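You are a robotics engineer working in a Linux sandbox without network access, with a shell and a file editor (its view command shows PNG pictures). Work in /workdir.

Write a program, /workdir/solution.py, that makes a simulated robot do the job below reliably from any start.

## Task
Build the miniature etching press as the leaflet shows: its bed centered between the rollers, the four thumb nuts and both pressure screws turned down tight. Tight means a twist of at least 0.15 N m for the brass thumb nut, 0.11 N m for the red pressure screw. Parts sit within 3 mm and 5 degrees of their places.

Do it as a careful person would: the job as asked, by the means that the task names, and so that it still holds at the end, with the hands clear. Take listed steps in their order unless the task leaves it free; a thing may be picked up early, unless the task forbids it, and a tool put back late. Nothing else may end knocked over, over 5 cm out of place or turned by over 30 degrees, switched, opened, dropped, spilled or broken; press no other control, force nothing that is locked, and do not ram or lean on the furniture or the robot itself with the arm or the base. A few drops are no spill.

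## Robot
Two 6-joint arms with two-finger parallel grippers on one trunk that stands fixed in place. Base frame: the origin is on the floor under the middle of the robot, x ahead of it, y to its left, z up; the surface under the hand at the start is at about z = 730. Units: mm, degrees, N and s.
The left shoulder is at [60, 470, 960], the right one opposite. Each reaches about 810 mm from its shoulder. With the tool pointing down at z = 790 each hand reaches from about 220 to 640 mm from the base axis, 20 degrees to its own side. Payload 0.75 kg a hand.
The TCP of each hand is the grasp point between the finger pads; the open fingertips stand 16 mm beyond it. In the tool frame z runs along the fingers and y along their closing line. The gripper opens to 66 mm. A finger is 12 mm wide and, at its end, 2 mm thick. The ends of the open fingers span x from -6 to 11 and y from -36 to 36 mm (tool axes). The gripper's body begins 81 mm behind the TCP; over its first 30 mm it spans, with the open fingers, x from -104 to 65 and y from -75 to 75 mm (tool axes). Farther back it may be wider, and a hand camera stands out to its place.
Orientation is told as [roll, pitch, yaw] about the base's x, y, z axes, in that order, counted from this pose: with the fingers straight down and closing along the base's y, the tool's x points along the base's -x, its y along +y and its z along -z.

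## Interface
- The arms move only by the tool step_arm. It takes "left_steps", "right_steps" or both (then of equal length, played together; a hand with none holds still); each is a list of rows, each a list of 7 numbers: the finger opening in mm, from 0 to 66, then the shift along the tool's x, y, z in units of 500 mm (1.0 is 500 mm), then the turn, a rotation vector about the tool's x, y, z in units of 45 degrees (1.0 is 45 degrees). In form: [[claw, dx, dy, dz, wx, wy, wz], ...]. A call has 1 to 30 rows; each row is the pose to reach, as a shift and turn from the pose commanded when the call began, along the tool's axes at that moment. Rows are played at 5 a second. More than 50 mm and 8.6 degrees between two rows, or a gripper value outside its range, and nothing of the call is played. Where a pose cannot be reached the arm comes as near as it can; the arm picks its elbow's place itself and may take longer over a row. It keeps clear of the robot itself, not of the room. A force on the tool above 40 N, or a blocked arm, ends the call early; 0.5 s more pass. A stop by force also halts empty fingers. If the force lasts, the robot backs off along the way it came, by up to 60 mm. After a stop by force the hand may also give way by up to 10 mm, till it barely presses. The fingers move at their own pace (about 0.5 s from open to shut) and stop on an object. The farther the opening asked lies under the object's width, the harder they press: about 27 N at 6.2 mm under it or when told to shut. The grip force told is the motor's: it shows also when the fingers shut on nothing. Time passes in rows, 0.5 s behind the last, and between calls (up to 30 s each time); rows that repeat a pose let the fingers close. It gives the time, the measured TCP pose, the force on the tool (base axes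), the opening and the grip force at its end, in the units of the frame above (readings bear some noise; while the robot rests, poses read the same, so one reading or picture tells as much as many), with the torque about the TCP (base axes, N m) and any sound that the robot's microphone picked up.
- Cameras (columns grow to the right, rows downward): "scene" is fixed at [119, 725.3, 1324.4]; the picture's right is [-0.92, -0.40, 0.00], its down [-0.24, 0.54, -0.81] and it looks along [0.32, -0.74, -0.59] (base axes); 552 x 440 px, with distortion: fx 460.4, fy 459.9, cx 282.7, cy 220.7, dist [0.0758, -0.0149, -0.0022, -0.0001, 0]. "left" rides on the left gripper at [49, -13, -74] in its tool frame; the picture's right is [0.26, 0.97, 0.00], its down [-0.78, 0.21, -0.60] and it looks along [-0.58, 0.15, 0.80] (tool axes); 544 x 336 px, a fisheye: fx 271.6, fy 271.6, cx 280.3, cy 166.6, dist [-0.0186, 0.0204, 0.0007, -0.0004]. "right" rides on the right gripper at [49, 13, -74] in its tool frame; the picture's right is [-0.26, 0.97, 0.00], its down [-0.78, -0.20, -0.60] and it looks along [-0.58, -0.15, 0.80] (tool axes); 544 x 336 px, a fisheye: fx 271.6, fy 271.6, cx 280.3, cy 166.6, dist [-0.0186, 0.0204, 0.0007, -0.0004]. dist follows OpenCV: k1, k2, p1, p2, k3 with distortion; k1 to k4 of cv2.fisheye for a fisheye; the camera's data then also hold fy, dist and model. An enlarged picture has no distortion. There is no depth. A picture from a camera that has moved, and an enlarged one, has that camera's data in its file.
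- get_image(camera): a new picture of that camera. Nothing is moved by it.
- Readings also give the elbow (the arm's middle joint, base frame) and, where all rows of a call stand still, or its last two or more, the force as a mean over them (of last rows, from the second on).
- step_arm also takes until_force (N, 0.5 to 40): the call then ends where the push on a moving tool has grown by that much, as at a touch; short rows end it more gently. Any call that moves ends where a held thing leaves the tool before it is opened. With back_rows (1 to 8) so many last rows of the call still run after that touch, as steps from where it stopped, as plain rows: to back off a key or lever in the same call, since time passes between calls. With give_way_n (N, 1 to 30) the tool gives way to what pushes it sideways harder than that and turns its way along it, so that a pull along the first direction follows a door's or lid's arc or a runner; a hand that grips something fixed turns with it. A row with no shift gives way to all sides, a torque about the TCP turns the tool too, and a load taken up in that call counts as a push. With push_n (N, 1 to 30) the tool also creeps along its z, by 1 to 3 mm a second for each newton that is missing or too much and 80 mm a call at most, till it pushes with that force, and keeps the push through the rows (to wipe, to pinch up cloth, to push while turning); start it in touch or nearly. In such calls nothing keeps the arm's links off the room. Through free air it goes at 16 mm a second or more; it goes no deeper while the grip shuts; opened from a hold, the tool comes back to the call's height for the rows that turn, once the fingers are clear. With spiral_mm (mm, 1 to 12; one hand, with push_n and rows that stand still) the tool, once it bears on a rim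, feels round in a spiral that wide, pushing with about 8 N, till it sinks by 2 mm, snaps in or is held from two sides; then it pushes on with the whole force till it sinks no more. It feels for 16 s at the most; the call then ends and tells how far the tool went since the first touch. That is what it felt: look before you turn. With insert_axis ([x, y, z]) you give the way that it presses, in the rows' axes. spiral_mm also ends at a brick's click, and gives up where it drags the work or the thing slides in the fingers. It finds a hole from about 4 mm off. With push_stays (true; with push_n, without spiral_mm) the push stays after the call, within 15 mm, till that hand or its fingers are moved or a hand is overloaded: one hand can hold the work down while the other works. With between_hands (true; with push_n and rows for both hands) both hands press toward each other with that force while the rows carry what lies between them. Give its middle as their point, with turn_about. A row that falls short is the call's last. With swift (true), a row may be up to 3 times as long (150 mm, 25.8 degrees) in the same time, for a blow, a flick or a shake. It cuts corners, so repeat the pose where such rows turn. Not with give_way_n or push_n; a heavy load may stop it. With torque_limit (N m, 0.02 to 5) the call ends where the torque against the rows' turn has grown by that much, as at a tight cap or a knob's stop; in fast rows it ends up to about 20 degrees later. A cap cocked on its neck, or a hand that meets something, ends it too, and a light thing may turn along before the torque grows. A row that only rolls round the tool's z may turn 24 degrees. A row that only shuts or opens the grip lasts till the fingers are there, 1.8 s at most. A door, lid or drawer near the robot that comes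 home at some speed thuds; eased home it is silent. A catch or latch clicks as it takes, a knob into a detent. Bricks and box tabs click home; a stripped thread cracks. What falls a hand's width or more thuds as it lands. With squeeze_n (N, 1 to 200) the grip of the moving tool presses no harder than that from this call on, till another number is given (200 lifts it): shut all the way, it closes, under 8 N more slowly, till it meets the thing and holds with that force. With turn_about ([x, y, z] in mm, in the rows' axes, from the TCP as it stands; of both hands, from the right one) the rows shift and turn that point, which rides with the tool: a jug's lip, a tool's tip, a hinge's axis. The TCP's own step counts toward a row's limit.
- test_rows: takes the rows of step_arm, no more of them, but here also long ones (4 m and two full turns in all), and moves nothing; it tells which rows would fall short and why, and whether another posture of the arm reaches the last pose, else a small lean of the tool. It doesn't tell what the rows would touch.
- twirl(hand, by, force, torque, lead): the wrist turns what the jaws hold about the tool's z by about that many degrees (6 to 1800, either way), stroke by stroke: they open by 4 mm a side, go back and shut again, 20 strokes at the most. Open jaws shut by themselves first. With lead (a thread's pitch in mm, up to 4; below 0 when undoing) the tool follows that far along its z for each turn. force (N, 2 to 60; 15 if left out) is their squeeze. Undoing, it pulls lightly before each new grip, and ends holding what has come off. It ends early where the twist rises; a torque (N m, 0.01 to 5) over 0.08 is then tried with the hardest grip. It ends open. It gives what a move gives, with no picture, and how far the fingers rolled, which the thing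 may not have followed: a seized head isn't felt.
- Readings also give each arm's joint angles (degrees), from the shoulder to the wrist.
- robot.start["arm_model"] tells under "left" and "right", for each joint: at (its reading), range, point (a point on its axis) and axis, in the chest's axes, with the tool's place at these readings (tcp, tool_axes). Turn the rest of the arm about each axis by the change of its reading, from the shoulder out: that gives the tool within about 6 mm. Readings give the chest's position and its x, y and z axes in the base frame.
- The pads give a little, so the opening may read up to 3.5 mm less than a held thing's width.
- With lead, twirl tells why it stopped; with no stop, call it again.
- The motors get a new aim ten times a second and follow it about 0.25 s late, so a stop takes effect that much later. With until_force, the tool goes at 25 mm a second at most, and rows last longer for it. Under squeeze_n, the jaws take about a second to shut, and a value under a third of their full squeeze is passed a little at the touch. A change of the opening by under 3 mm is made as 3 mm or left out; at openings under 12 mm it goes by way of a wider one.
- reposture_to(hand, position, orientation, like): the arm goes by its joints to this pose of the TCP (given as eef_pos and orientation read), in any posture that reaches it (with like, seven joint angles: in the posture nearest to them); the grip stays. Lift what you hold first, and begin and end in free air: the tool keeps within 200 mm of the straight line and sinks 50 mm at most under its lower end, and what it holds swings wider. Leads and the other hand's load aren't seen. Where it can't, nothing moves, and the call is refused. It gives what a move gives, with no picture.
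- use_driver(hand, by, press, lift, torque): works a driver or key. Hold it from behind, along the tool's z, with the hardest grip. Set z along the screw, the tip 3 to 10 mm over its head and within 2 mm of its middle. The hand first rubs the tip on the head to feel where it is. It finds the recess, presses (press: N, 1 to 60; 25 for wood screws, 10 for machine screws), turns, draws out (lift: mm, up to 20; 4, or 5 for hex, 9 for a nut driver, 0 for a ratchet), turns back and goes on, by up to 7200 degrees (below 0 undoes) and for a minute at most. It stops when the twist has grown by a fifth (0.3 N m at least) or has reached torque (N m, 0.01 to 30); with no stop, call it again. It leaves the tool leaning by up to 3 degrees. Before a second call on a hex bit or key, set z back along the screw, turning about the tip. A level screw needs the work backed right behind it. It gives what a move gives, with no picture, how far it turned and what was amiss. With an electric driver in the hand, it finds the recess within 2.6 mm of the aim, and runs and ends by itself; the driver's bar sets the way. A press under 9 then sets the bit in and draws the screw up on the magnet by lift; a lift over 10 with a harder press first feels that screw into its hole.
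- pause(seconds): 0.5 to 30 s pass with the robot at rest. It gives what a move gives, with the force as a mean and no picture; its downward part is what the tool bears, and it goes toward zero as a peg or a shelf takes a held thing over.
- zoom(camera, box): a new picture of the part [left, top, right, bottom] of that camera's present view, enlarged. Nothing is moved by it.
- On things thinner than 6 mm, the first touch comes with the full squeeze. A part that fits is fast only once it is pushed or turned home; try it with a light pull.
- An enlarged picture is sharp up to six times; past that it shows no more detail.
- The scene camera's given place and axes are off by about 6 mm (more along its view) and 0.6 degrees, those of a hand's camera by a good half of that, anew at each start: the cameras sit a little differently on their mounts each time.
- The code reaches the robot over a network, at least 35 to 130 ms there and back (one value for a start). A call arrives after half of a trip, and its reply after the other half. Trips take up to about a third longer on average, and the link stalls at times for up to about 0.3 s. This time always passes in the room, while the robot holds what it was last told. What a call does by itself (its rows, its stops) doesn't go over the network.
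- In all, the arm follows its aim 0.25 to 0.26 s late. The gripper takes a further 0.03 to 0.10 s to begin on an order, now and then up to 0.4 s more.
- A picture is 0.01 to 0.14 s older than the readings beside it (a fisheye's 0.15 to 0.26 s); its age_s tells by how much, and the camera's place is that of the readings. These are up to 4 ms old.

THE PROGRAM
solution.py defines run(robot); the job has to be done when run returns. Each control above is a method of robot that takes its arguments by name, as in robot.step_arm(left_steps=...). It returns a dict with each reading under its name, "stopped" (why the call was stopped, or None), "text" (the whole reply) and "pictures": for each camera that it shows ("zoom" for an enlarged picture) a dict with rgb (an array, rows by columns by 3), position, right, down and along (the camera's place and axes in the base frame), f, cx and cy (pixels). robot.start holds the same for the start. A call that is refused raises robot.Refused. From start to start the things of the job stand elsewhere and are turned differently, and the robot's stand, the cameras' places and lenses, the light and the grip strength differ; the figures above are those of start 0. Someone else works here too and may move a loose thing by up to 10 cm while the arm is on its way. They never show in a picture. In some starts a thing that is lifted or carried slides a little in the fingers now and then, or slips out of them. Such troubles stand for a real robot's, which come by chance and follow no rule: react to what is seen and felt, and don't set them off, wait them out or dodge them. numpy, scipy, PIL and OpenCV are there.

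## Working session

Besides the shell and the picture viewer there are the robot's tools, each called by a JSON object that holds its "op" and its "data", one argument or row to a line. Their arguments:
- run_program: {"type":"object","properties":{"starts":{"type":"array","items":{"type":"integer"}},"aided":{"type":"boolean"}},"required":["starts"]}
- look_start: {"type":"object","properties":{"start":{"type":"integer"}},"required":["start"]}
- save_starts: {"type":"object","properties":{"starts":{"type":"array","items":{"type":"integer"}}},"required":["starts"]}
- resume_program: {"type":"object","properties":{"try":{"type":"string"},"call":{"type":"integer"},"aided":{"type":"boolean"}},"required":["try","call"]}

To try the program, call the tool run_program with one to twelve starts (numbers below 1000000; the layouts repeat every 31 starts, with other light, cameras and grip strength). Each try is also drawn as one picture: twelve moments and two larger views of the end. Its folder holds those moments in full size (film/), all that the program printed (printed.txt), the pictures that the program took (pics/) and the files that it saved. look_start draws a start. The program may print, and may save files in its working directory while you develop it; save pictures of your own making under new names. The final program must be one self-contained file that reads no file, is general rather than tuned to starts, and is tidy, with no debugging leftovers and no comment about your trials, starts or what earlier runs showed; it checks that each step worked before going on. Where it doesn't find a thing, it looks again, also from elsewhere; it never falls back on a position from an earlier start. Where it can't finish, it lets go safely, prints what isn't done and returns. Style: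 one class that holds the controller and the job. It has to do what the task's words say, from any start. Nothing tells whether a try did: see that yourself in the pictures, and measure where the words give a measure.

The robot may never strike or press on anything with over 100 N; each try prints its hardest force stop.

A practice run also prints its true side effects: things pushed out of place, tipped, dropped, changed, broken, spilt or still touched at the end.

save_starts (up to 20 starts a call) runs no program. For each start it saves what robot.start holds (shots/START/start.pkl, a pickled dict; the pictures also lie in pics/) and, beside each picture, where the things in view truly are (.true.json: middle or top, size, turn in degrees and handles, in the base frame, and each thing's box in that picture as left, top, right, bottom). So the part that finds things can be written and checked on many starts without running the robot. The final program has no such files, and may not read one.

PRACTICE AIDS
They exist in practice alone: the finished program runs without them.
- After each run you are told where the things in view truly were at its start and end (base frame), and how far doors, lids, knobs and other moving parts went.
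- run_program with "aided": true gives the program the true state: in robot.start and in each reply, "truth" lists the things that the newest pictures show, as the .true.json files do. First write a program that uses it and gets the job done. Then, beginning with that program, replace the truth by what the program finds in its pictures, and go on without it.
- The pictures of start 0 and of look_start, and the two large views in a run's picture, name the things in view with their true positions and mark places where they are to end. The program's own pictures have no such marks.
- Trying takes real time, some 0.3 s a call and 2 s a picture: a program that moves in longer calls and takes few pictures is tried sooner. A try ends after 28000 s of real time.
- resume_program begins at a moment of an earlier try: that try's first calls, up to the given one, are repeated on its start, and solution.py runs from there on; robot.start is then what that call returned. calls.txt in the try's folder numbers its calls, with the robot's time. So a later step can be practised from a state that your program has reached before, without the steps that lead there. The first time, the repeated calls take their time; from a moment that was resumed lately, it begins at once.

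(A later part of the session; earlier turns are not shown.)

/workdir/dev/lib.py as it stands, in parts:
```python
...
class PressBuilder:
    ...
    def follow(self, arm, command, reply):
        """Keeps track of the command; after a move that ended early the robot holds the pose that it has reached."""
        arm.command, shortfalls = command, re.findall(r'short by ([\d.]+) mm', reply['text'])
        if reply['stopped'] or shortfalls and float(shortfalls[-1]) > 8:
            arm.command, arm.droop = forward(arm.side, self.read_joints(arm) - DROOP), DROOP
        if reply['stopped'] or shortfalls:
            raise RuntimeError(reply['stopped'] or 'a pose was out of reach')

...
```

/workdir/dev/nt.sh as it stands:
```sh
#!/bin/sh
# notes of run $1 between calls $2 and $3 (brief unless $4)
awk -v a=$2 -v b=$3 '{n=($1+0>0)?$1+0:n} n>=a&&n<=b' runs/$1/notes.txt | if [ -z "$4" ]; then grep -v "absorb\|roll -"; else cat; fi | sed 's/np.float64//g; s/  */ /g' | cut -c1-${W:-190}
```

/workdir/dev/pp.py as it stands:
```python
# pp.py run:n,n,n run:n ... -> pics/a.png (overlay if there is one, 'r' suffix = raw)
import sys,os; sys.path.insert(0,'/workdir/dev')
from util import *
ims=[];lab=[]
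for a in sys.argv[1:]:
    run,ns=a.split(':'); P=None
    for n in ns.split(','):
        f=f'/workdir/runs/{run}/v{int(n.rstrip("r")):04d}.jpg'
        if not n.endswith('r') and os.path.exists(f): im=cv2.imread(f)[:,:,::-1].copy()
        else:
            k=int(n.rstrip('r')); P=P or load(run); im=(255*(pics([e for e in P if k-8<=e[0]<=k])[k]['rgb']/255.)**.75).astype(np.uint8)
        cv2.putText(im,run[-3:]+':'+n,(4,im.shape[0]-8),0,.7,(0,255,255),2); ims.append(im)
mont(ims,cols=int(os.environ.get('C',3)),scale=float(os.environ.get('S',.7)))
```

```bash
cd /workdir; grep "FAILED\|MARK\|SOUND\|JUMP" runs/042_start41/notes.txt | sed 's/RuntimeError//; s/; the commanded pose is now the measured one//' | cut -c1-200 | tail -22 | head -14; echo; grep "FAILED\|MARK\|SOUND\|JUMP" runs/042_start42/notes.txt | sed 's/RuntimeError//; s/; the commanded pose is now the measured one//' | cut -c1-220 | tail -22 | head -12
```

```text
871 ==== MARK lay bridge t 1061.5
887 !!!! FAILED ("the frame can't be seen") t 1080.5 ['lay', 'insert', 'insert']
893 !!!! FAILED ("the frame can't be seen") t 1085.2 ['lay', 'insert', 'insert']
921 ==== MARK lay bridge t 1118.8
928 ==== MARK recheck bed t 1125.7
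977 !!!! FAILED ('the thumb nut is not where it was') t 1196.2 ['screw_on', 'turn_down', 'wind_back', 'reach_head', 'close_in']
1016 ==== MARK screw_on thumb nut t 1266.2
1021 !!!! FAILED ('there is no room for the fingers') t 1271.4 ['screw_on', 'fetch', 'take', 'take', 'grip', 'close_in']
1097 ==== MARK screw_on thumb nut t 1406.8
1247 !!!! FAILED ('the thumb nut is not where it was') t 1558.6 ['screw_on', 'turn_down', 'wind_back', 'reach_head', 'close_in']
1291 !!!! FAILED ('stopped in row 5 (right hand): the force on the tool passed its limit at 46 N (the readings are from after the stop)') t 1617.9 ['screw_on', 'insert', 'insert', 'lower_in', 'sink', 
1314 !!!! FAILED ('stopped in row 5 (right hand): the force on the tool passed its limit at 45 N (the readings are from after the stop)') t 1648.4 ['screw_on', 'insert', 'insert', 'lower_in', 'sink', 
1328 !!!! FAILED ('stopped in row 5 (right hand): the force on the tool passed its limit at 46 N (the readings are from after the stop)') t 1666.9 ['screw_on', 'insert', 'insert', 'lower_in', 'sink', 
1339 !!!! FAILED ('stopped in row 5 (right hand): the force on the tool passed its limit at 44 N (the readings are from after the stop)') t 1682.0 ['screw_on', 'insert', 'insert', 'lower_in', 'sink', 

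385 ==== MARK lay bed t 484.9
435 !!!! FAILED ("the plain roller isn't down in its place") t 554.1 ['lay', 'confirm']
470 ==== MARK lay plain roller t 586.0
507 ==== MARK lay upper bearing t 634.0
512 ==== MARK recheck plain roller t 638.0
545 ==== MARK lay upper bearing t 680.6
582 ==== MARK lay bridge t 729.3
616 ==== MARK lay bridge t 775.2
627 ==== MARK recheck bed t 786.0
723 ==== MARK screw_on thumb nut t 956.5
807 !!!! FAILED ('the thumb nut is not where it was') t 1047.0 ['screw_on', 'wind_back', 'reach_head', 'close_in']
850 !!!! FAILED ('stopped in row 5 (right hand): the force on the tool passed its limit at 45 N (the readings are from after the stop)') t 1116.2 ['screw_on', 'insert', 'insert', 'lower_in', 'sink', 'sink', 'play', 'foll
```

```bash
cd /workdir; W=150 dev/nt.sh 042_start42 785 808 all | grep -v "absorb\|see frame"; echo; W=150 dev/nt.sh 042_start41 1228 1248 all | grep -v "absorb\|see frame"; for r in 042_start34:722 042_start34:788 042_start38:614 042_start41:977; do echo $r; n=${r#*:}; W=150 dev/nt.sh ${r%:*} $((n-16)) $n all | grep "see_seated\|roll"; done
```

```text
785 held thumb nut s0.72 n341 change [-0.16 0.01 0.14 -0.16 1. -0.01] pos [ 1.31 0. 14.69] w 18.5
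787 hop err [-2.14 3.86 1.86] [-0.45 0.3 0.07] droop [ 0.34 0.59 -0.24 0.09 0.52 0.38]
788 held thumb nut s0.71 n340 change [ 0.06 -0. -0.05 0.02 -0.21 0. ] pos [ 1.24 0. 14.74] w 18.5
790 hop err [-0.03 -0.45 -1.78] [-0.28 0.03 -0.2 ] droop [0.35 0.47 0.15 0.04 0.11 0.3 ]
792 sink 5.2 short 0.2 moved [ 0.46 0.25 -4.98] F [-1.1, 0.6, 4.0]
795 sink 1.1 short 1.1 moved [ 0.11 0.09 -0.01] F [-0.2, 1.5, 10.0]
795 inserted [ 0.57 -0.03 8.13 0.28 -0.13 0. ]
796 roll -263 op 33 () t 1037 tip [-28.82 39.16 95.81] left 300 F [-0.1, -0.4, 1.6] Mz -0.06 w 32.1 0.0 
797 see_seated False s0.00 thumb nut [-30. 42. 106.1] tilt 0.0
798 rise 40 [-0.3 -0.26 41.75]
803 see_seated False s0.00 thumb nut [-30. 42. 106.1] tilt 0.0
807 see_seated True s0.54 thumb nut [-31.27 40. 111.83] tilt 0.8
807 !!!! FAILED RuntimeError('the thumb nut is not where it was') t 1047.0 ['screw_on', 'wind_back', 'reach_head', 'close_in']

1228 held thumb nut s0.72 n354 change [ 0.04 -0.01 -0.07 -0.04 0.01 0. ] pos [ 0.03 -0.03 14.29] w 18.7
1230 hop err [-0.2 2.1 0.35] [-0.32 0.04 0.01] droop [ 0.24 0.46 0.09 -0.11 0.24 0.03]
1231 hop err [ 0.43 0.65 -0.22] [-0.03 -0.07 -0.01] droop [ 0.22 0.53 -0.01 -0.06 0.26 -0.02]
1232 held thumb nut s0.73 n357 change [-0.11 0.06 0.19 0.1 0.22 -0. ] pos [ 0.13 0.02 14.1 ] w 18.7
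1235 sink 7.3 short -0.4 moved [-1.04 -0.39 -7.68] F [0.0, 0.9, 7.3]
1235 sink 0.5 short 0.5 moved [0. 0. 0.] F [0.0, 0.9, 7.3]
1235 inserted [-0.84 0.09 7.47 -0.35 0.29 -0. ]
1236 roll 210 op 14 () 0.08 t 1547 tip [ 28.76 -40.11 102.92] left 1 F [-0.1, 1.1, 4.7] Mz 0.13 w 18.4 18.6 
1237 roll -299 op 33 () t 1550 tip [ 28.97 -43.3 101.9 ] left 298 F [-2.5, -2.7, 0.6] Mz -0.09 w 32.3 0.1 
1238 see_seated False s0.00 thumb nut [ 30. -42. 106.1] tilt 0.0
1239 rise 40 [ 0.98 0.13 41.05]
1243 see_seated False s0.00 thumb nut [ 30. -42. 106.1] tilt 0.0
1247 see_seated True s0.73 thumb nut [ 28.96 -43.7 109.15] tilt 0.6
1247 !!!! FAILED RuntimeError('the thumb nut is not where it was') t 1558.6 ['screw_on', 'turn_down', 'wind_back', 'reach_head', 'close_in']
042_start34:722
706 roll 6 op 33 (4,) t 907 tip [31.06 42.1 97.1 ] left 289 F [-0.2, -1.0, -0.4] Mz 0.12 w 32.6 0.1 
707 roll 6 op 33 (4,) t 908 tip [30.37 42.58 97.01] left 282 F [-3.6, 2.7, 0.5] Mz 0.04 w 32.6 0.0 
708 roll 6 op 0 (4,) t 910 tip [30.38 42.58 97.01] left 277 F [-0.4, 0.2, 0.3] Mz 0.24 w 18.8 29.6 
709 roll 6 op 0 (4,) t 911 tip [30.36 42.56 97.02] left 271 F [-0.3, -0.6, -0.6] Mz 0.13 w 18.4 29.8 
710 roll 6 op 0 (4,) t 912 tip [30.27 42.34 97.02] left 265 F [-3.1, 2.3, 0.4] Mz 0.32 w 18.1 29.7 
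714 see_seated True s0.69 thumb nut [29.89 41.89 99.61] tilt 0.3
042_start34:788
772 roll 299 op 14 () 0.08 t 1031 tip [-31.64 38.62 95.29] left 1 F [1.1, 4.4, 0.4] Mz 0.14 w 18.5 16.2 
773 roll -299 op 33 () t 1035 tip [-29.8 38.54 94.87] left 298 F [1.2, 3.5, -1.0] Mz -0.1 w 32.5 0.1 
774 see_seated True s0.75 thumb nut [-31.47 39.57 100.58] tilt 0.4
775 roll 298 op 14 () 0.08 t 1039 tip [-31.93 37.92 94.81] left 163 F [-3.2, -5.3, 0.6] Mz -0.23 w 18.5 16.4 stopped in row 8 (right hand): the torque
776 roll -137 op 33 () t 1041 tip [-31.87 38.37 94.09] left 300 F [0.3, 0.2, 0.0] Mz -0.12 w 32.5 0.0 
777 see_seated True s0.72 thumb nut [-31.51 39.49 100.45] tilt 0.4
784 see_seated False s0.76 thumb nut [-31.51 39.49 100.45] tilt 0.4
788 see_seated True s0.82 thumb nut [-30.24 42.45 100.26] tilt 0.5
042_start38:614
601 see_seated True s0.94 bed [-1.02 -0.53 47.16] tilt 0.5
042_start41:977
961 roll 299 op 14 () 0.08 t 1180 tip [31.04 39.07 97.55] left 1 F [-0.5, -0.7, 3.6] Mz 0.1 w 18.4 18.0 
962 roll -299 op 33 () t 1184 tip [30.91 37.27 96.44] left 299 F [-5.4, -8.5, 0.0] Mz -0.05 w 32.6 0.0 
963 see_seated True s0.73 thumb nut [ 30.53 41.86 103.96] tilt 0.6
969 see_seated False s0.69 thumb nut [ 30.53 41.86 103.96] tilt 0.6
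973 see_seated False s0.79 thumb nut [ 30.53 41.86 103.96] tilt 0.6
977 see_seated True s0.83 thumb nut [ 29.67 41.94 104.66] tilt 0.2
```

```bash
cd /workdir; W=170 dev/nt.sh 042_start42 807 850 all | grep -v "absorb\|see frame\|hop err"; echo; W=150 dev/nt.sh 042_start41 1247 1291 all | grep -v "absorb\|see frame\|hop err";  C=4 S=.6 python3 dev/pp.py 042_start42:788,797r,803r,807 042_start41:1232,1238r,1243r,1247
```

```text
807 see_seated True s0.54 thumb nut [-31.27 40. 111.83] tilt 0.8
807 !!!! FAILED RuntimeError('the thumb nut is not where it was') t 1047.0 ['screw_on', 'wind_back', 'reach_head', 'close_in']
809 -- take right thumb nut [ 312.01 -199.69 737. ] cost 0.0 tilt 0 t 1049.9
812 see thumb nut s0.87 n190 t1.00 b0.00 [2.33 1.22 4.03 0.79 0.15 4.4 ]
815 see thumb nut s0.79 n367 t1.00 b0.00 [ 1.59 -1.13 0.71 0.06 0.86 -0.99]
817 see thumb nut s0.79 n316 t1.00 b0.00 [-0.3 -0.04 -0.03 -0.04 0.92 0.11]
819 see thumb nut s0.77 n322 t1.00 b0.00 [0.16 0.19 0.12 0.04 0.91 0.4 ]
820 sink 10.5 short 0.1 moved [ 0.03 -0.12 -10.38] F [-3.9, -3.2, 3.5]
822 rise 40 [ 1.3 0.11 39.76]
823 held thumb nut s0.77 n342 change [-0. -0.03 0.12 -0.1 0.92 0. ] pos [ 0.82 -0.03 14.77] w 18.7
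823 -- insert right thumb nut [-30. 42. 99.1] t 1069.8
827 held thumb nut s0.72 n342 change [ 0.03 -0.03 -0.1 -0.01 0.55 0. ] pos [ 0.79 -0.06 14.86] w 18.7
830 held thumb nut s0.72 n342 change [ 0.01 0.01 0.11 0.07 -0.26 -0. ] pos [ 0.77 -0.06 14.76] w 18.7
833 sink 12.6 short 6.6 moved [ 0.29 3.02 -6. ] F [-1.3, 0.6, 18.7]
834 rise 3 [0.43 0.12 7.7 ]
836 held thumb nut s0.26 n326 change [-0.05 0.29 -0.15 0.24 -0.18 -0.01] pos [ 0.82 0.23 14.91] w 18.1
837 held thumb nut s0.72 n353 change [ 0.89 0. 5.89 -0.46 0.32 -0.01] pos [-0.26 -0.05 8.89] w 18.1
839 sink 13.1 short 13.2 moved [1.12 1.97 0.08] F [-1.6, -0.8, 22.0]
840 rise 0 [0.92 0.55 3.72]
844 held thumb nut s0.73 n354 change [-0.04 -0. 0.18 -0. 0.27 0. ] pos [-0.22 -0.05 8.71] w 18.1
846 sink 13.9 short 13.9 moved [ 1.47 6.5 -0. ] F [-2.9, -1.6, 26.4]
847 rise 0 [-0.3 0.66 1.6 ]
850 STOP stopped in row 5 (right hand): the force on the tool passed its limit at 45 N (the readings are from after the stop); the commanded pose is now the measured one
850 !!!! FAILED RuntimeError('stopped in row 5 (right hand): the force on the tool passed its limit at 45 N (the readings are from after the stop); the commanded pose is 

1247 see_seated True s0.73 thumb nut [ 28.96 -43.7 109.15] tilt 0.6
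1247 !!!! FAILED RuntimeError('the thumb nut is not where it was') t 1558.6 ['screw_on', 'turn_down', 'wind_back', 'reach_head', 'close_in']
1253 id thumb nut s0.86 n273 b0.00 i0.98 t1.00 w0.90 [ 296.82 -276.2 737. ]
1253 -- take right thumb nut [ 298.88 -271.27 737. ] cost 0.0 tilt 0 t 1563.9
1256 see thumb nut s0.83 n166 t1.00 b0.00 [ 1.26 0.92 -0.05 -0.6 -0.09 0.27]
1259 see thumb nut s0.73 n331 t1.00 b0.00 [ 0.67 0.37 -0.16 -0.05 0.74 0.6 ]
1261 see thumb nut s0.74 n332 t0.99 b0.00 [-0.11 -0.31 0.13 -0.03 0.89 -0.49]
1262 sink 8.5 short -0.0 moved [-0.49 -0.71 -8.58] F [-2.9, -2.5, 3.6]
1264 rise 40 [ 1.11 -0.19 41.49]
1265 held thumb nut s0.75 n351 change [ 1.01 -0.02 0.35 0.11 0.59 -0.01] pos [-0.51 -0.02 14.63] w 18.7
1265 -- insert right thumb nut [ 30. -42. 99.1] t 1579.2
1269 held thumb nut s0.73 n351 change [-0.01 -0. 0. 0. 0.13 -0. ] pos [-0.5 -0.02 14.63] w 18.7
1272 held thumb nut s0.74 n353 change [-0.14 0.08 0.17 0.37 0.75 -0.01] pos [-0.37 0.06 14.45] w 18.7
1275 sink 12.0 short 7.0 moved [ 0.45 1.58 -4.98] F [-2.8, -4.8, 22.6]
1276 rise 3 [0.49 0.27 4.3 ]
1278 held thumb nut s0.15 n326 change [-0.27 -0.04 0.33 -0.06 1.24 -0.01] pos [-0.11 0.02 14.12] w 18.0
1279 held thumb nut s0.75 n507 change [-0.69 -0.06 5.23 -0.15 1.37 -0.01] pos [ 0.17 -0.05 9.2 ] w 18.0
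1282 sink 12.3 short 12.1 moved [ 0.34 0.44 -0.17] F [-5.7, -8.6, 34.9]
1283 rise 0 [-0.46 -0.59 1.81]
1285 sink 12.0 short 12.0 moved [0.14 0.51 0. ] F [-5.4, -8.6, 37.3]
1286 rise 0 [-0.13 -0.69 1.23]
1288 held thumb nut s0.74 n360 change [-0. 0. 0.29 0.34 1.41 -0.03] pos [ 0.16 -0.05 8.91] w 18.0
1291 STOP stopped in row 5 (right hand): the force on the tool passed its limit at 46 N (the readings are from after the stop); the commanded pose is 
1291 !!!! FAILED RuntimeError('stopped in row 5 (right hand): the force on the tool passed its limit at 46 N (the readings are from after the stop); t
```

View /workdir/pics/a.png

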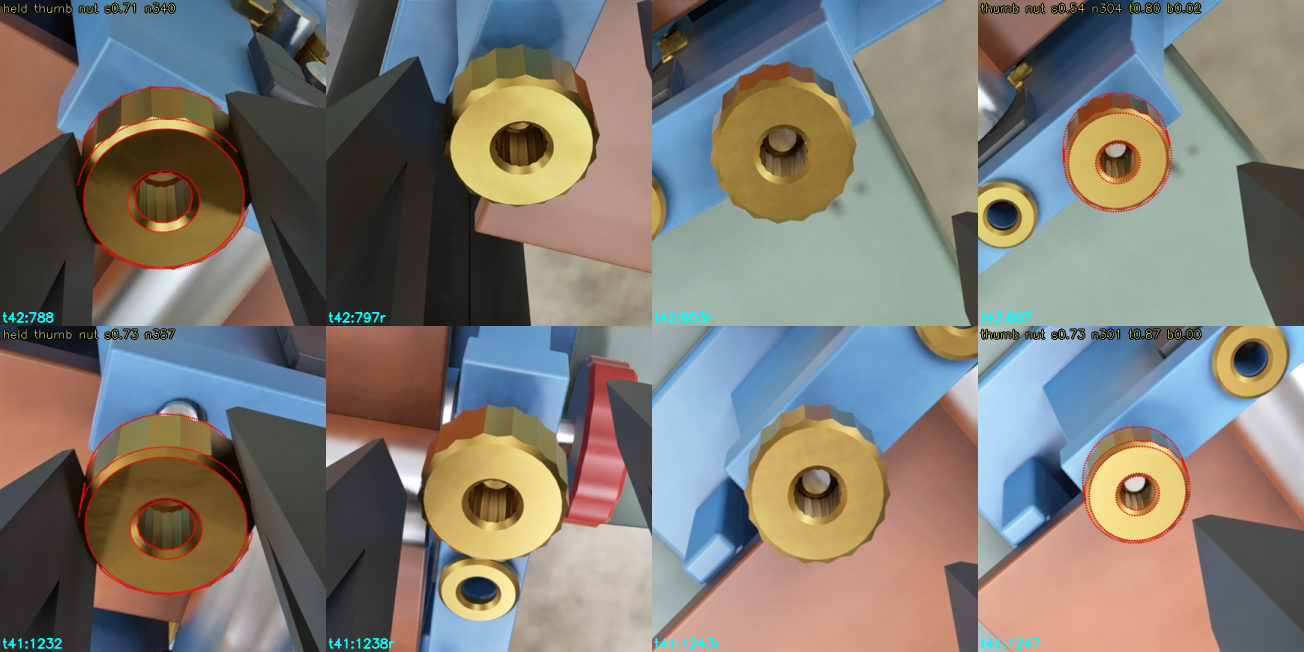

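```bash
cd /workdir; W=150 dev/nt.sh 042_start42 723 785 | grep -v "see frame\|hop err"; echo; W=150 dev/nt.sh 042_start41 1097 1228 | grep -v "see frame\|hop err" | cut -c1-120 | head -50
```

```text
723 see_seated True s0.67 thumb nut [29.71 41.95 98.4 ] tilt 0.4
723 seated 1 thumb nut [-0.29 -0.05 -0.7 ] 0.4 TRUE [29.6 42.1 98. ]
723 ==== MARK screw_on thumb nut t 956.5
723 -- take right thumb nut [ 398.69 -155.2 737. ] cost 0.0 tilt 0 t 956.5
728 see thumb nut s0.84 n211 t1.00 b0.00 [-1.86 -0.45 1.75 0.7 0.75 -0.28]
731 see thumb nut s0.74 n429 t1.00 b0.00 [ 1.62 -0.8 0. -0.45 0.88 -1.67]
733 see thumb nut s0.71 n425 t1.00 b0.00 [-0.32 0.15 0.53 -0.16 0.77 3.63]
734 sink 10.4 short 0.1 moved [ 0.35 0.15 -10.35] F [-5.3, -4.4, 2.9]
736 rise 40 [ 0.28 0.52 40.64]
737 held thumb nut s0.73 n343 change [ 0.48 -0.01 0.42 0.75 0.63 0.04] pos [ 1.14 -0.01 14.84] w 18.7
742 id thumb nut s0.10 n55 b0.36 i0.84 t0.22 w0.52 [ 449.07 -146.46 737. ]
747 id thumb nut s0.07 n127 b0.00 i0.60 t0.88 w0.83 [ 557.07 -139.89 737. ]
748 id thumb nut s0.19 n107 b0.28 i0.68 t0.59 w0.70 [ 479.05 -127.28 737. ]
749 id thumb nut s0.09 n107 b0.18 i0.00 t0.00 w0.69 [ 273.44 -362.71 737. ]
758 id thumb nut s0.84 n65 b0.00 i0.97 t1.00 w0.98 [ 400.33 -314.04 737. ]
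759 id thumb nut s0.83 n74 b0.00 i0.97 t1.00 w0.91 [ 296.63 -201.01 737. ]
782 -- insert right thumb nut [-30. 42. 99.1] t 1018.3
785 held thumb nut s0.72 n341 change [-0.16 0.01 0.14 -0.16 1. -0.01] pos [ 1.31 0. 14.69] w 18.5

1097 see_seated True s0.71 thumb nut [-29.75 42.03 97.61] tilt 0.3
1097 seated 1 thumb nut [ 0.25 0.03 -1.49] 0.3 TRUE [-31. 41.9 97. ]
1097 ==== MARK screw_on thumb nut t 1406.8
1097 -- take right thumb nut [ 351.56 -246.27 737. ] cost 0.0 tilt 0 t 1406.8
1101 see thumb nut s0.85 n211 t1.00 b0.00 [ 3.51 1.83 0.05 -0.08 0.16 -0.97]
1104 see thumb nut s0.74 n425 t1.00 b0.00 [ 0.97 -1.04 -1.35 0.48 0.8 1.48]
1106 see thumb nut s0.75 n424 t1.00 b0.00 [ 0.39 -0.08 0.38 0.87 0.81 -3.31]
1107 sink 10.4 short -0.5 moved [ -0.09 -0.04 -10.88] F [-3.9, -1.3, 2.5]
1109 rise 40 [ 2.26 -0.64 39.55]
1110 held thumb nut s0.73 n358 change [-0.36 0.01 -0.07 1.16 0.72 -0.05] pos [ 0.07 0.01 14.18] w 18.7
1115 id thumb nut s0.53 n41 b0.24 i0.75 t0.83 w0.30 [ 437.24 -440.21 739.7 ]
1119 id thumb nut s0.86 n152 b0.00 i0.97 t1.00 w0.99 [ 297.81 -258.68 737. ]
1120 id thumb nut s0.15 n88 b0.00 i0.53 t1.00 w0.41 [ 520.87 -160.6 737. ]
1121 id thumb nut s0.17 n83 b0.11 i0.80 t0.67 w0.59 [ 418.94 -339.97 737. ]
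1130 id thumb nut s0.16 n106 b0.00 i0.00 t0.00 w0.99 [ 202. -200.57 737. ]
1131 id thumb nut s0.15 n80 b0.01 i0.00 t0.00 w0.99 [ 211.58 -245.81 737. ]
1132 id thumb nut s0.88 n51 b0.00 i0.96 t1.00 w0.63 [ 287.65 -268.41 737. ]
1136 id thumb nut s0.11 n82 b0.00 i0.91 t0.23 w0.99 [215.07 463.58 737. ]
1148 id thumb nut s0.88 n82 b0.00 i0.97 t1.00 w0.53 [ 289.78 -272.41 737. ]
1152 id thumb nut s0.08 n61 b0.33 i0.75 t0.23 w0.95 [396.1 43.09 737. ]
1156 id thumb nut s0.26 n71 b0.06 i0.93 t0.55 w0.51 [ 437.1 -332.15 737. ]
1171 id thumb nut s0.08 n48 b0.00 i0.58 t0.08 w0.98 [667.47 549.28 737. ]
1180 id thumb nut s0.17 n37 b0.03 i0.70 t0.68 w0.58 [ 420.91 -400.02 737. ]
1184 id thumb nut s0.82 n94 b0.00 i0.97 t1.00 w0.44 [ 303.8 -260.23 737. ]
1188 id thumb nut s0.10 n121 b0.50 i0.79 t0.38 w0.79 [ 432.25 -325.08 737. ]
1192 id thumb nut s0.19 n96 b0.00 i0.60 t0.99 w0.45 [ 509.77 -160.01 737. ]
1215 id thumb nut s0.86 n204 b0.00 i0.98 t1.00 w1.00 [ 303.17 -265.67 737. ]
1219 id thumb nut s0.06 n151 b0.80 i0.24 t0.17 w0.99 [ 604.27 -222.47 737. ]
1222 -- insert right thumb nut [ 30. -42. 99.1] t 1524.0
1225 held thumb nut s0.71 n354 change [ 0. -0.03 -0.04 -0.76 0.49 0. ] pos [ 0.06 -0.03 14.22] w 18.7
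1228 held thumb nut s0.72 n354 change [ 0.04 -0.01 -0.07 -0.04 0.01 0. ] pos [ 0.03 -0.03 14.29] w 18.7
```

```bash
cd /workdir; W=150 dev/nt.sh 042_start41 963 977 all;  W=150 dev/nt.sh 042_start34 778 788 all; W=150 dev/nt.sh 042_start34 714 722 all; W=150 dev/nt.sh 042_start38 601 614 all;  W=150 dev/nt.sh 042_start38 700 708 all; C=4 S=.6 python3 dev/pp.py 042_start41:969,973,977 042_start34:784,722 042_start38:614,708;  python3 - <<'E'
import re,glob,numpy as np
z=[]
for f in glob.glob('/workdir/runs/042*/notes.txt'):
    for m in re.finditer(r'(\d+) hop err \[(.*?)\]',open(f).read()):
        v=[float(x) for x in m.group(2).split()]; z.append((v[2],f[14:25],m.group(1)))
z.sort(); print(len(z),z[:5],z[-30:])
E
```

```text
963 see_seated True s0.73 thumb nut [ 30.53 41.86 103.96] tilt 0.6
964 rise 40 [ 0.83 -0.15 41.9 ]
968 see frame s0.83 n84 t0.96 b0.00 [-0.89 0.35 -1.27 -0.26 -0.15 -0.3 ]
968 absorb right frame score 0.83 chi 0.5 inn [-1.06 0.12 -1.27 -0.26 -0.15 -0.27] [ 1.29 0.26 -0.68 -1.65 -1.06 -0.13] [278.5 -23.31 -3.9 ]
969 see_seated False s0.69 thumb nut [ 30.53 41.86 103.96] tilt 0.6
972 see frame s0.86 n170 t0.92 b0.00 [-1.19 0.22 0.15 0.13 -0.14 0.13]
972 absorb right frame score 0.86 chi 1.4 inn [-0.83 0.21 0.15 0.13 -0.14 0.3 ] [ 1.16 0.39 -0.9 -1.62 -0.92 0.03] [278.14 -23.27 -4.07]
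973 see_seated False s0.79 thumb nut [ 30.53 41.86 103.96] tilt 0.6
976 see frame s0.88 n230 t0.96 b0.00 [ 0.97 -1.18 -0.92 0.19 0.01 0.06]
976 absorb right frame score 0.88 chi 1.8 inn [ 1.19 -0.39 -0.92 0.19 0.01 -0.2 ] [ 1.31 0.37 -0.9 -1.64 -0.88 -0.03] [277.86 -24.05 -3.81]
977 see_seated True s0.83 thumb nut [ 29.67 41.94 104.66] tilt 0.2
977 !!!! FAILED RuntimeError('the thumb nut is not where it was') t 1196.2 ['screw_on', 'turn_down', 'wind_back', 'reach_head', 'close_in']
778 rise 40 [-0.16 0.92 48.57]
783 see frame s0.88 n260 t0.98 b0.00 [-2.42 -1.02 -2.16 0.32 0.06 1.74]
783 absorb left frame score 0.88 chi 9.9 inn [-1.6 -1.1 -2.16 0.32 0.06 0.58] [-0.29 -0.57 0.33 1.88 0.55 -2.01] [328.79 -11.32 -3.27]
784 see_seated False s0.76 thumb nut [-31.51 39.49 100.45] tilt 0.4
787 see frame s0.81 n279 t0.98 b0.00 [-1.23 -0.39 -0.47 0.12 -0.01 0.05]
787 absorb left frame score 0.81 chi 1.0 inn [-1.05 -0.3 -0.47 0.12 -0.01 -0.26] [-0.37 -0.63 0.37 1.88 0.49 -1.81] [328.61 -11.39 -2.97]
788 see_seated True s0.82 thumb nut [-30.24 42.45 100.26] tilt 0.5
788 !!!! FAILED RuntimeError('the thumb nut is not where it was') t 1052.0 ['screw_on', 'turn_down', 'wind_back', 'reach_head', 'close_in']
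714 see_seated True s0.69 thumb nut [29.89 41.89 99.61] tilt 0.3
714 seated 1 thumb nut [-0.11 -0.11 0.51] 0.3 TRUE [29.1 42.1 98. ]
714 ==== MARK screw_on thumb nut t 916.1
714 -- take right thumb nut [ 363.46 -337.58 737. ] cost 0.3 tilt 0 t 916.1
719 see thumb nut s0.87 n209 t1.00 b0.00 [-3.87 2.8 0.31 1.03 0.44 -0.13]
719 absorb right thumb nut score 0.87 chi 0.4 inn [-0.06 0.78 0.31 1.03 0.45 0.12] [ 0.08 0.22 -0.28 -0.19 2.37 1.16] 
721 hop err [-0.31 1.38 0.59] [ 0.02 -0.39 -0.02] droop [0.23 0.28 0.54 0.04 0.19 0.17]
722 NOT SEEN thumb nut s0.00 n427 t0.00 b0.91 [-2.09 -3.93 -1.21 0. -0. -0. ]
722 !!!! FAILED RuntimeError('the thumb nut is not where it was') t 926.1 ['screw_on', 'fetch', 'take', 'take', 'grip', 'close_in']
601 see_seated True s0.94 bed [-1.02 -0.53 47.16] tilt 0.5
601 seated 1 bed [-1.02 -0.53 -0.04] 0.6 TRUE [ 0. -1. 46.]
601 ==== MARK recheck bed t 776.9
605 id thumb nut s0.87 n296 b0.00 i0.98 t1.00 w0.97 [ 330.18 -111.78 737. ]
605 absorb right thumb nut score 0.87 chi 1.0 inn [ 0.13 0.58 2.42 -0.22 0.83 0.63] [-0.02 0.23 -0.39 0.8 2.05 1.78] 
605 -- take right thumb nut [ 328.03 -110.87 737. ] cost 0.6 tilt 0 t 780.0
609 see thumb nut s0.84 n210 t0.98 b0.00 [ 2.02 -0.19 0.24 -0.15 0.57 -0.01]
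609 absorb right thumb nut score 0.84 chi 0.1 inn [-0.16 -0.05 0.24 -0.15 0.57 -0.03] [-0.02 0.25 -0.4 0.78 2.01 1.78] 
611 hop err [-1.85 0.49 -1.28] [0.13 0.03 0.18] droop [ 0.27 0.52 0.59 -0.14 0.2 0.54]
612 see thumb nut s0.71 n425 t0.82 b0.00 [ 1.54 0.01 -0.33 -0.04 1.16 4.7 ]
612 absorb right thumb nut score 0.71 chi 0.6 inn [-0.39 -0.23 -0.33 0.01 1.16 -0.23] [-0.01 0.21 -0.39 0.71 1.92 1.8 ] 
613 hop err [ 0. -0.69 1.13] [ 0.14 -0.13 -0.17] droop [ 0.23 0.33 0.79 -0.12 0.07 0.39]
614 NOT SEEN thumb nut s0.08 n426 t0.00 b0.63 [-3.26 2.75 0.04 0.28 0.19 0.01]
614 !!!! FAILED RuntimeError('the thumb nut is not where it was') t 793.3 ['screw_on', 'fetch', 'take', 'take', 'grip', 'close_in']
703 see frame s0.85 n156 t0.94 b0.00 [-1.94 0.61 -0.4 -0.08 0.05 0.77]
703 absorb left frame score 0.85 chi 1.5 inn [-1.8 0.47 -0.4 -0.08 0.05 0.64] [-0.51 0.25 -0.59 1.01 3.4 0.97] [308.14 -19.62 -1.69]
704 see_seated False s0.73 thumb nut [ 28.02 42.34 101.65] tilt 1.5
707 see frame s0.80 n298 t0.98 b0.00 [-0.81 -0.01 -0.75 -0.38 -0.09 -0.07]
707 absorb left frame score 0.80 chi 3.4 inn [-0.75 -0.03 -0.75 -0.38 -0.08 -0.2 ] [-0.5 0.52 -1.18 0.94 3.85 1.21] [308.08 -19.6 -1.56]
708 see_seated True s0.82 thumb nut [ 29.56 42.51 102.04] tilt 0.2
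708 !!!! FAILED RuntimeError('the thumb nut is not where it was') t 951.3 ['screw_on', 'turn_down', 'wind_back', 'reach_head', 'close_in']
1390 [(-6.18, '042_start38', '463'), (-6.17, '042_start34', '313'), (-5.98, '042_start41', '613'), (-5.89, '042_start39', '293'), (-5.74, '042_start34', '553')] [(6.37, '042_start42', '843'), (6.49, '042_start42', '848'), (6.55, '042_start42', '849'), (6.55, '042_start42', '864'), (6.58, '042_start42', '875'), (6.61, '042_start42', '867'), (6.68, '042_start42', '995'), (6.71, '042_start42', '870'), (6.81, '042_start42', '957'), (6.92, '042_start41', '1321'), (6.92, '042_start42', '1038'), (6.94, '042_start42', '884'), (7.05, '042_start42', '883'), (7.15, '042_start42', '879'), (7.17, '042_start41', '1383'), (7.24, '042_start41', '1353'), (7.43, '042_start42', '882'), (7.56, '042_start42', '878'), (7.59, '042_start41', '1335'), (7.68, '042_start42', '908'), (7.78, '042_start42', '907'), (7.79, '042_start41', '1401'), (7.9, '042_start41', '1367'), (7.91, '042_start42', '906'), (8.02, '042_start42', '897'), (8.02, '042_start42', '902'), (8.04, '042_start42', '898'), (8.24, '042_start42', '894'), (8.49, '042_start42', '903'), (8.59, '042_start42', '901')]
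```

```bash
cd /workdir && wc -l src/*.py && cat src/d_core.py
```

```text
  130 src/a_geo.py
  295 src/b_shape.py
  191 src/c_vis.py
  177 src/d_core.py
  364 src/e_look.py
  478 src/f_plan.py
  167 src/g_job.py
 1802 total

# ---------------------------------------------------------------- the robot and the job

EYES = {'left': twist([48.8, -13.3, -73.8, -31.1, -24., 72.45]), 'right': twist([48.5, 11.7, -74.4, -25.6, -33.4, 100.8])}
DROOP = np.array([0, .5, .3, 0, .6, 0])
REACH, EASY = 594., 574.
CLEAR = TABLE + 150.
TOW_END = 312.
STROKE = 300.
CELL, MAP_CORNER, MAP_SIZE = 4., np.array([120., -600.]), (180, 300)


def cells_of(points):
    return ((points[..., :2] - MAP_CORNER) / CELL).astype(int)


class PressBuilder:
    """The controller for both arms, and the job."""

    def __init__(self, robot):
        self.robot, self.reading = robot, robot.start
        self.left, self.right = self.arms = [
            Record(name=name, side=side, slots=slots, eye=EYES[name], opening=66., held=None, grip=None,
                   span=0., goal=None, droop=DROOP, command=None, lens=make_view(robot.start['pictures'][name]), table=None)
            for name, side, slots in (('left', 1, slice(0, 6)), ('right', -1, slice(6, 12)))]
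        # What the joints' readings are off by, for both arms, then the frame's x, y and turn.
        self.belief = np.zeros(15)
        self.doubt = np.diag(np.r_[[2, 2, 2, 3.5, 3.5, 3.5] * 2, 50, 50, 20] ** 2)
        self.things, self.frame, self.middle, self.last_places = [], a_thing(FRAME, shift(z=TABLE)), None, {}
        self.bare = np.zeros(MAP_SIZE, bool)
        for arm in self.arms:
            arm.command = forward(arm.side, self.read_joints(arm) - DROOP)

    # ------------------------------------------------------------ readings and motion

    def call(self, control, **arguments):
        reply = getattr(self.robot, control)(**arguments)
        if 'left_eef_pos' in reply:
            for arm in self.arms:
                key = arm.name + '_joint angles'
                moved = np.abs(np.subtract(reply[key], self.reading[key])).max()
                self.doubt[arm.slots, arm.slots] += np.eye(6) * min(.002 * moved, .1)
            self.reading = reply
        return reply

    def read_joints(self, arm):
        pose = shift(*self.reading[arm.name + '_eef_pos'])
        pose[:3, :3] = Rotation.from_euler('xyz', self.reading[arm.name + '_orientation'], degrees=True).as_matrix()
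        return inverse(arm.side, pose @ DOWN)

    def tool(self, arm):
        """Where the tool truly is."""
        return forward(arm.side, self.read_joints(arm) + self.belief[arm.slots])

    def camera(self, arm):
        return self.tool(arm) @ arm.eye

    def width(self, arm):
        return self.reading[arm.name + '_gripper_width']

    def reaches(self, arm, pose, limit=REACH):
        joints = inverse(arm.side, pose) - self.belief[arm.slots]
        return norm(wrist(arm.side, pose)) < limit and (joints > JOINT_LOW).all() and (joints < JOINT_HIGH).all()

    def drawn_in(self, arm, pose):
        """The pose, moved level toward the shoulder as far as it takes to be in reach."""
        x, y, z = wrist(arm.side, pose)
        over = np.hypot(x, y) - np.sqrt((REACH + 2) ** 2 - z * z)
        return shift(*unit([-x, -y]) * max(over, 0)) @ pose

    def aim(self, arm, pose, droop=None):
        """The command that brings the tool to this true pose."""
        return forward(arm.side, inverse(arm.side, pose) - self.belief[arm.slots] - (arm.droop if droop is None else droop))

    def learn_droop(self, arm, share=1.):
        arm.droop = arm.droop + share * (self.read_joints(arm) - inverse(arm.side, arm.command) - arm.droop)

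    def follow(self, arm, command, reply):
        """Keeps track of the command; after a move that ended early the robot holds the pose that it has reached."""
        arm.command, shortfalls = command, re.findall(r'short by ([\d.]+) mm', reply['text'])
        if reply['stopped'] or shortfalls and float(shortfalls[-1]) > 8:
            arm.command, arm.droop = forward(arm.side, self.read_joints(arm) - DROOP), DROOP
        if reply['stopped'] or shortfalls:
            raise RuntimeError(reply['stopped'] or 'a pose was out of reach')

    def play(self, arm, commands, **options):
        """Sends one row for each command."""
        for first in range(0, len(commands), 20):
            chunk = commands[first:first + 20]
            rows = [[float(arm.opening), *(untwist(inv(arm.command) @ c) / [500, 500, 500, 45, 45, 45]).tolist()] for c in chunk]
            self.follow(arm, chunk[-1], self.call('step_arm', **{arm.name + '_steps': rows}, **options))

    def glide(self, arm, poses, pace=12., rest=1, **options):
        """Moves along straight lines through true poses, by `pace` mm a row."""
        commands = [arm.command]
        for goal in (self.aim(arm, pose) for pose in poses):
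            start = commands[-1]
            way = untwist(inv(start) @ goal)
            count = int(max(norm(way[:3]) / pace, norm(way[3:]) / 6)) + 1
            commands += [blend(start, goal, (k + 1) / count) for k in range(count)]
        self.play(arm, commands[1:] + commands[-1:] * rest, **options)

    def reposture(self, arm, pose):
        """Goes to a true pose by the joints; this also makes the commanded pose known again."""
        command = self.aim(arm, pose)
        try:
            reply = self.call('reposture_to', hand=arm.name, position=command[:3, 3].tolist(),
                              orientation=Rotation.from_matrix((command @ DOWN)[:3, :3]).as_euler('xyz', degrees=True).tolist(),
                              like=np.insert(inverse(arm.side, command), 2, 0).tolist())
        except self.robot.Refused:
            self.glide(arm, joint_way(arm.side, self.tool(arm), pose)[1:], 30)
        else:
            self.follow(arm, command, reply)

    def lowest(self, arm, pose):
        points = np.r_[hand_shape(66).corners, apply(arm.grip, arm.held.kind.shape.corners) if arm.held else np.zeros((0, 3))]
        return apply(pose, points)[:, 2].min()

    def travel(self, arm, pose):
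        other = self.right if arm is self.left else self.left
        if self.tool(other)[1, 3] * other.side < 380:
            self.park(other)
        self.swing(arm, pose)

    def swing(self, arm, pose, level=CLEAR):
        """Goes up, across and down to a pose."""
        arm.droop = DROOP
        ends = [self.tool(arm), pose]
        for extra in range(0, 100, 10):
            start, goal = (self.drawn_in(arm, shift(z=max(0, level + extra - self.lowest(arm, p))) @ p) for p in ends)
            if min(self.lowest(arm, p) for p in joint_way(arm.side, start, goal)) > level - 8:
                break
        if start[2, 3] > ends[0][2, 3] + 8:
            self.glide(arm, [self.drawn_in(arm, placed(ends[0], [*ends[0][:2, 3], start[2, 3]]))], 30, 0)
        self.reposture(arm, goal)
        self.glide(arm, [pose], 25)

    def park(self, arm):
        self.swing(arm, shift(330, 450 * arm.side, TABLE + 230) @ DOWN)

    def set_opening(self, arm, opening, **options):
        arm.opening = opening
        self.play(arm, [arm.command], **options)

    def hop(self, arm, pose, rise=30., share=1.):
        """Comes down on a pose from above, always the same way, so that the joints' friction repeats and can be learnt."""
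        out = unit([*wrist(arm.side, pose)[:2], 0])
        above = self.drawn_in(arm, shift(z=rise) @ pose)
        aside = shift(*(15 * UP + 8 * np.cross(UP, out) - 12 * out)) @ above
        if not self.is_free(arm, aside, self.width(arm), arm.held):
            aside = shift(z=15) @ above
        self.glide(arm, [above, self.drawn_in(arm, aside), above, pose], 8)
        self.learn_droop(arm, share)

    def sink(self, arm, depth, press=5.):
        """Goes straight down by depth, asking for at most `press` mm more; returns how far short it stays."""
        level, asked, short = self.tool(arm)[2, 3] - depth, 0., depth
        while short > .6 and asked < depth + press - .5 and asked - (depth - short) < press + 2:
            step = min(max(short, 1.5), depth + press - asked, 15)
            count = int(step / 3) + 1
            self.play(arm, [shift(z=-step * (k + 1) / count) @ arm.command for k in range(count)])
            asked, short = asked + step, self.tool(arm)[2, 3] - level
        return short

    def rising_droop(self, arm):
        """By how much the joints lag behind their command while the hand goes up."""
        return np.array([0, norm(wrist(arm.side, self.tool(arm))) / 235, .95, 0, -.1, 0])

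    def relax(self, arm):
        """Commands the pose that the hand has, so that it no longer strains against what it touches."""
        self.play(arm, [self.aim(arm, self.tool(arm), (DROOP + self.rising_droop(arm)) / 2)])

    def rise(self, arm, height):
        """Goes straight up; the first row takes up the joints' friction, which would else swing the fingers inward."""
        here, droop = self.tool(arm), self.rising_droop(arm)
        commands = [self.aim(arm, self.drawn_in(arm, shift(z=z) @ here), droop) for z in np.r_[0, 3, 7, np.arange(12, height, 10), height] if z <= height]
        self.play(arm, [blend(arm.command, commands[0], .5), *commands])
```

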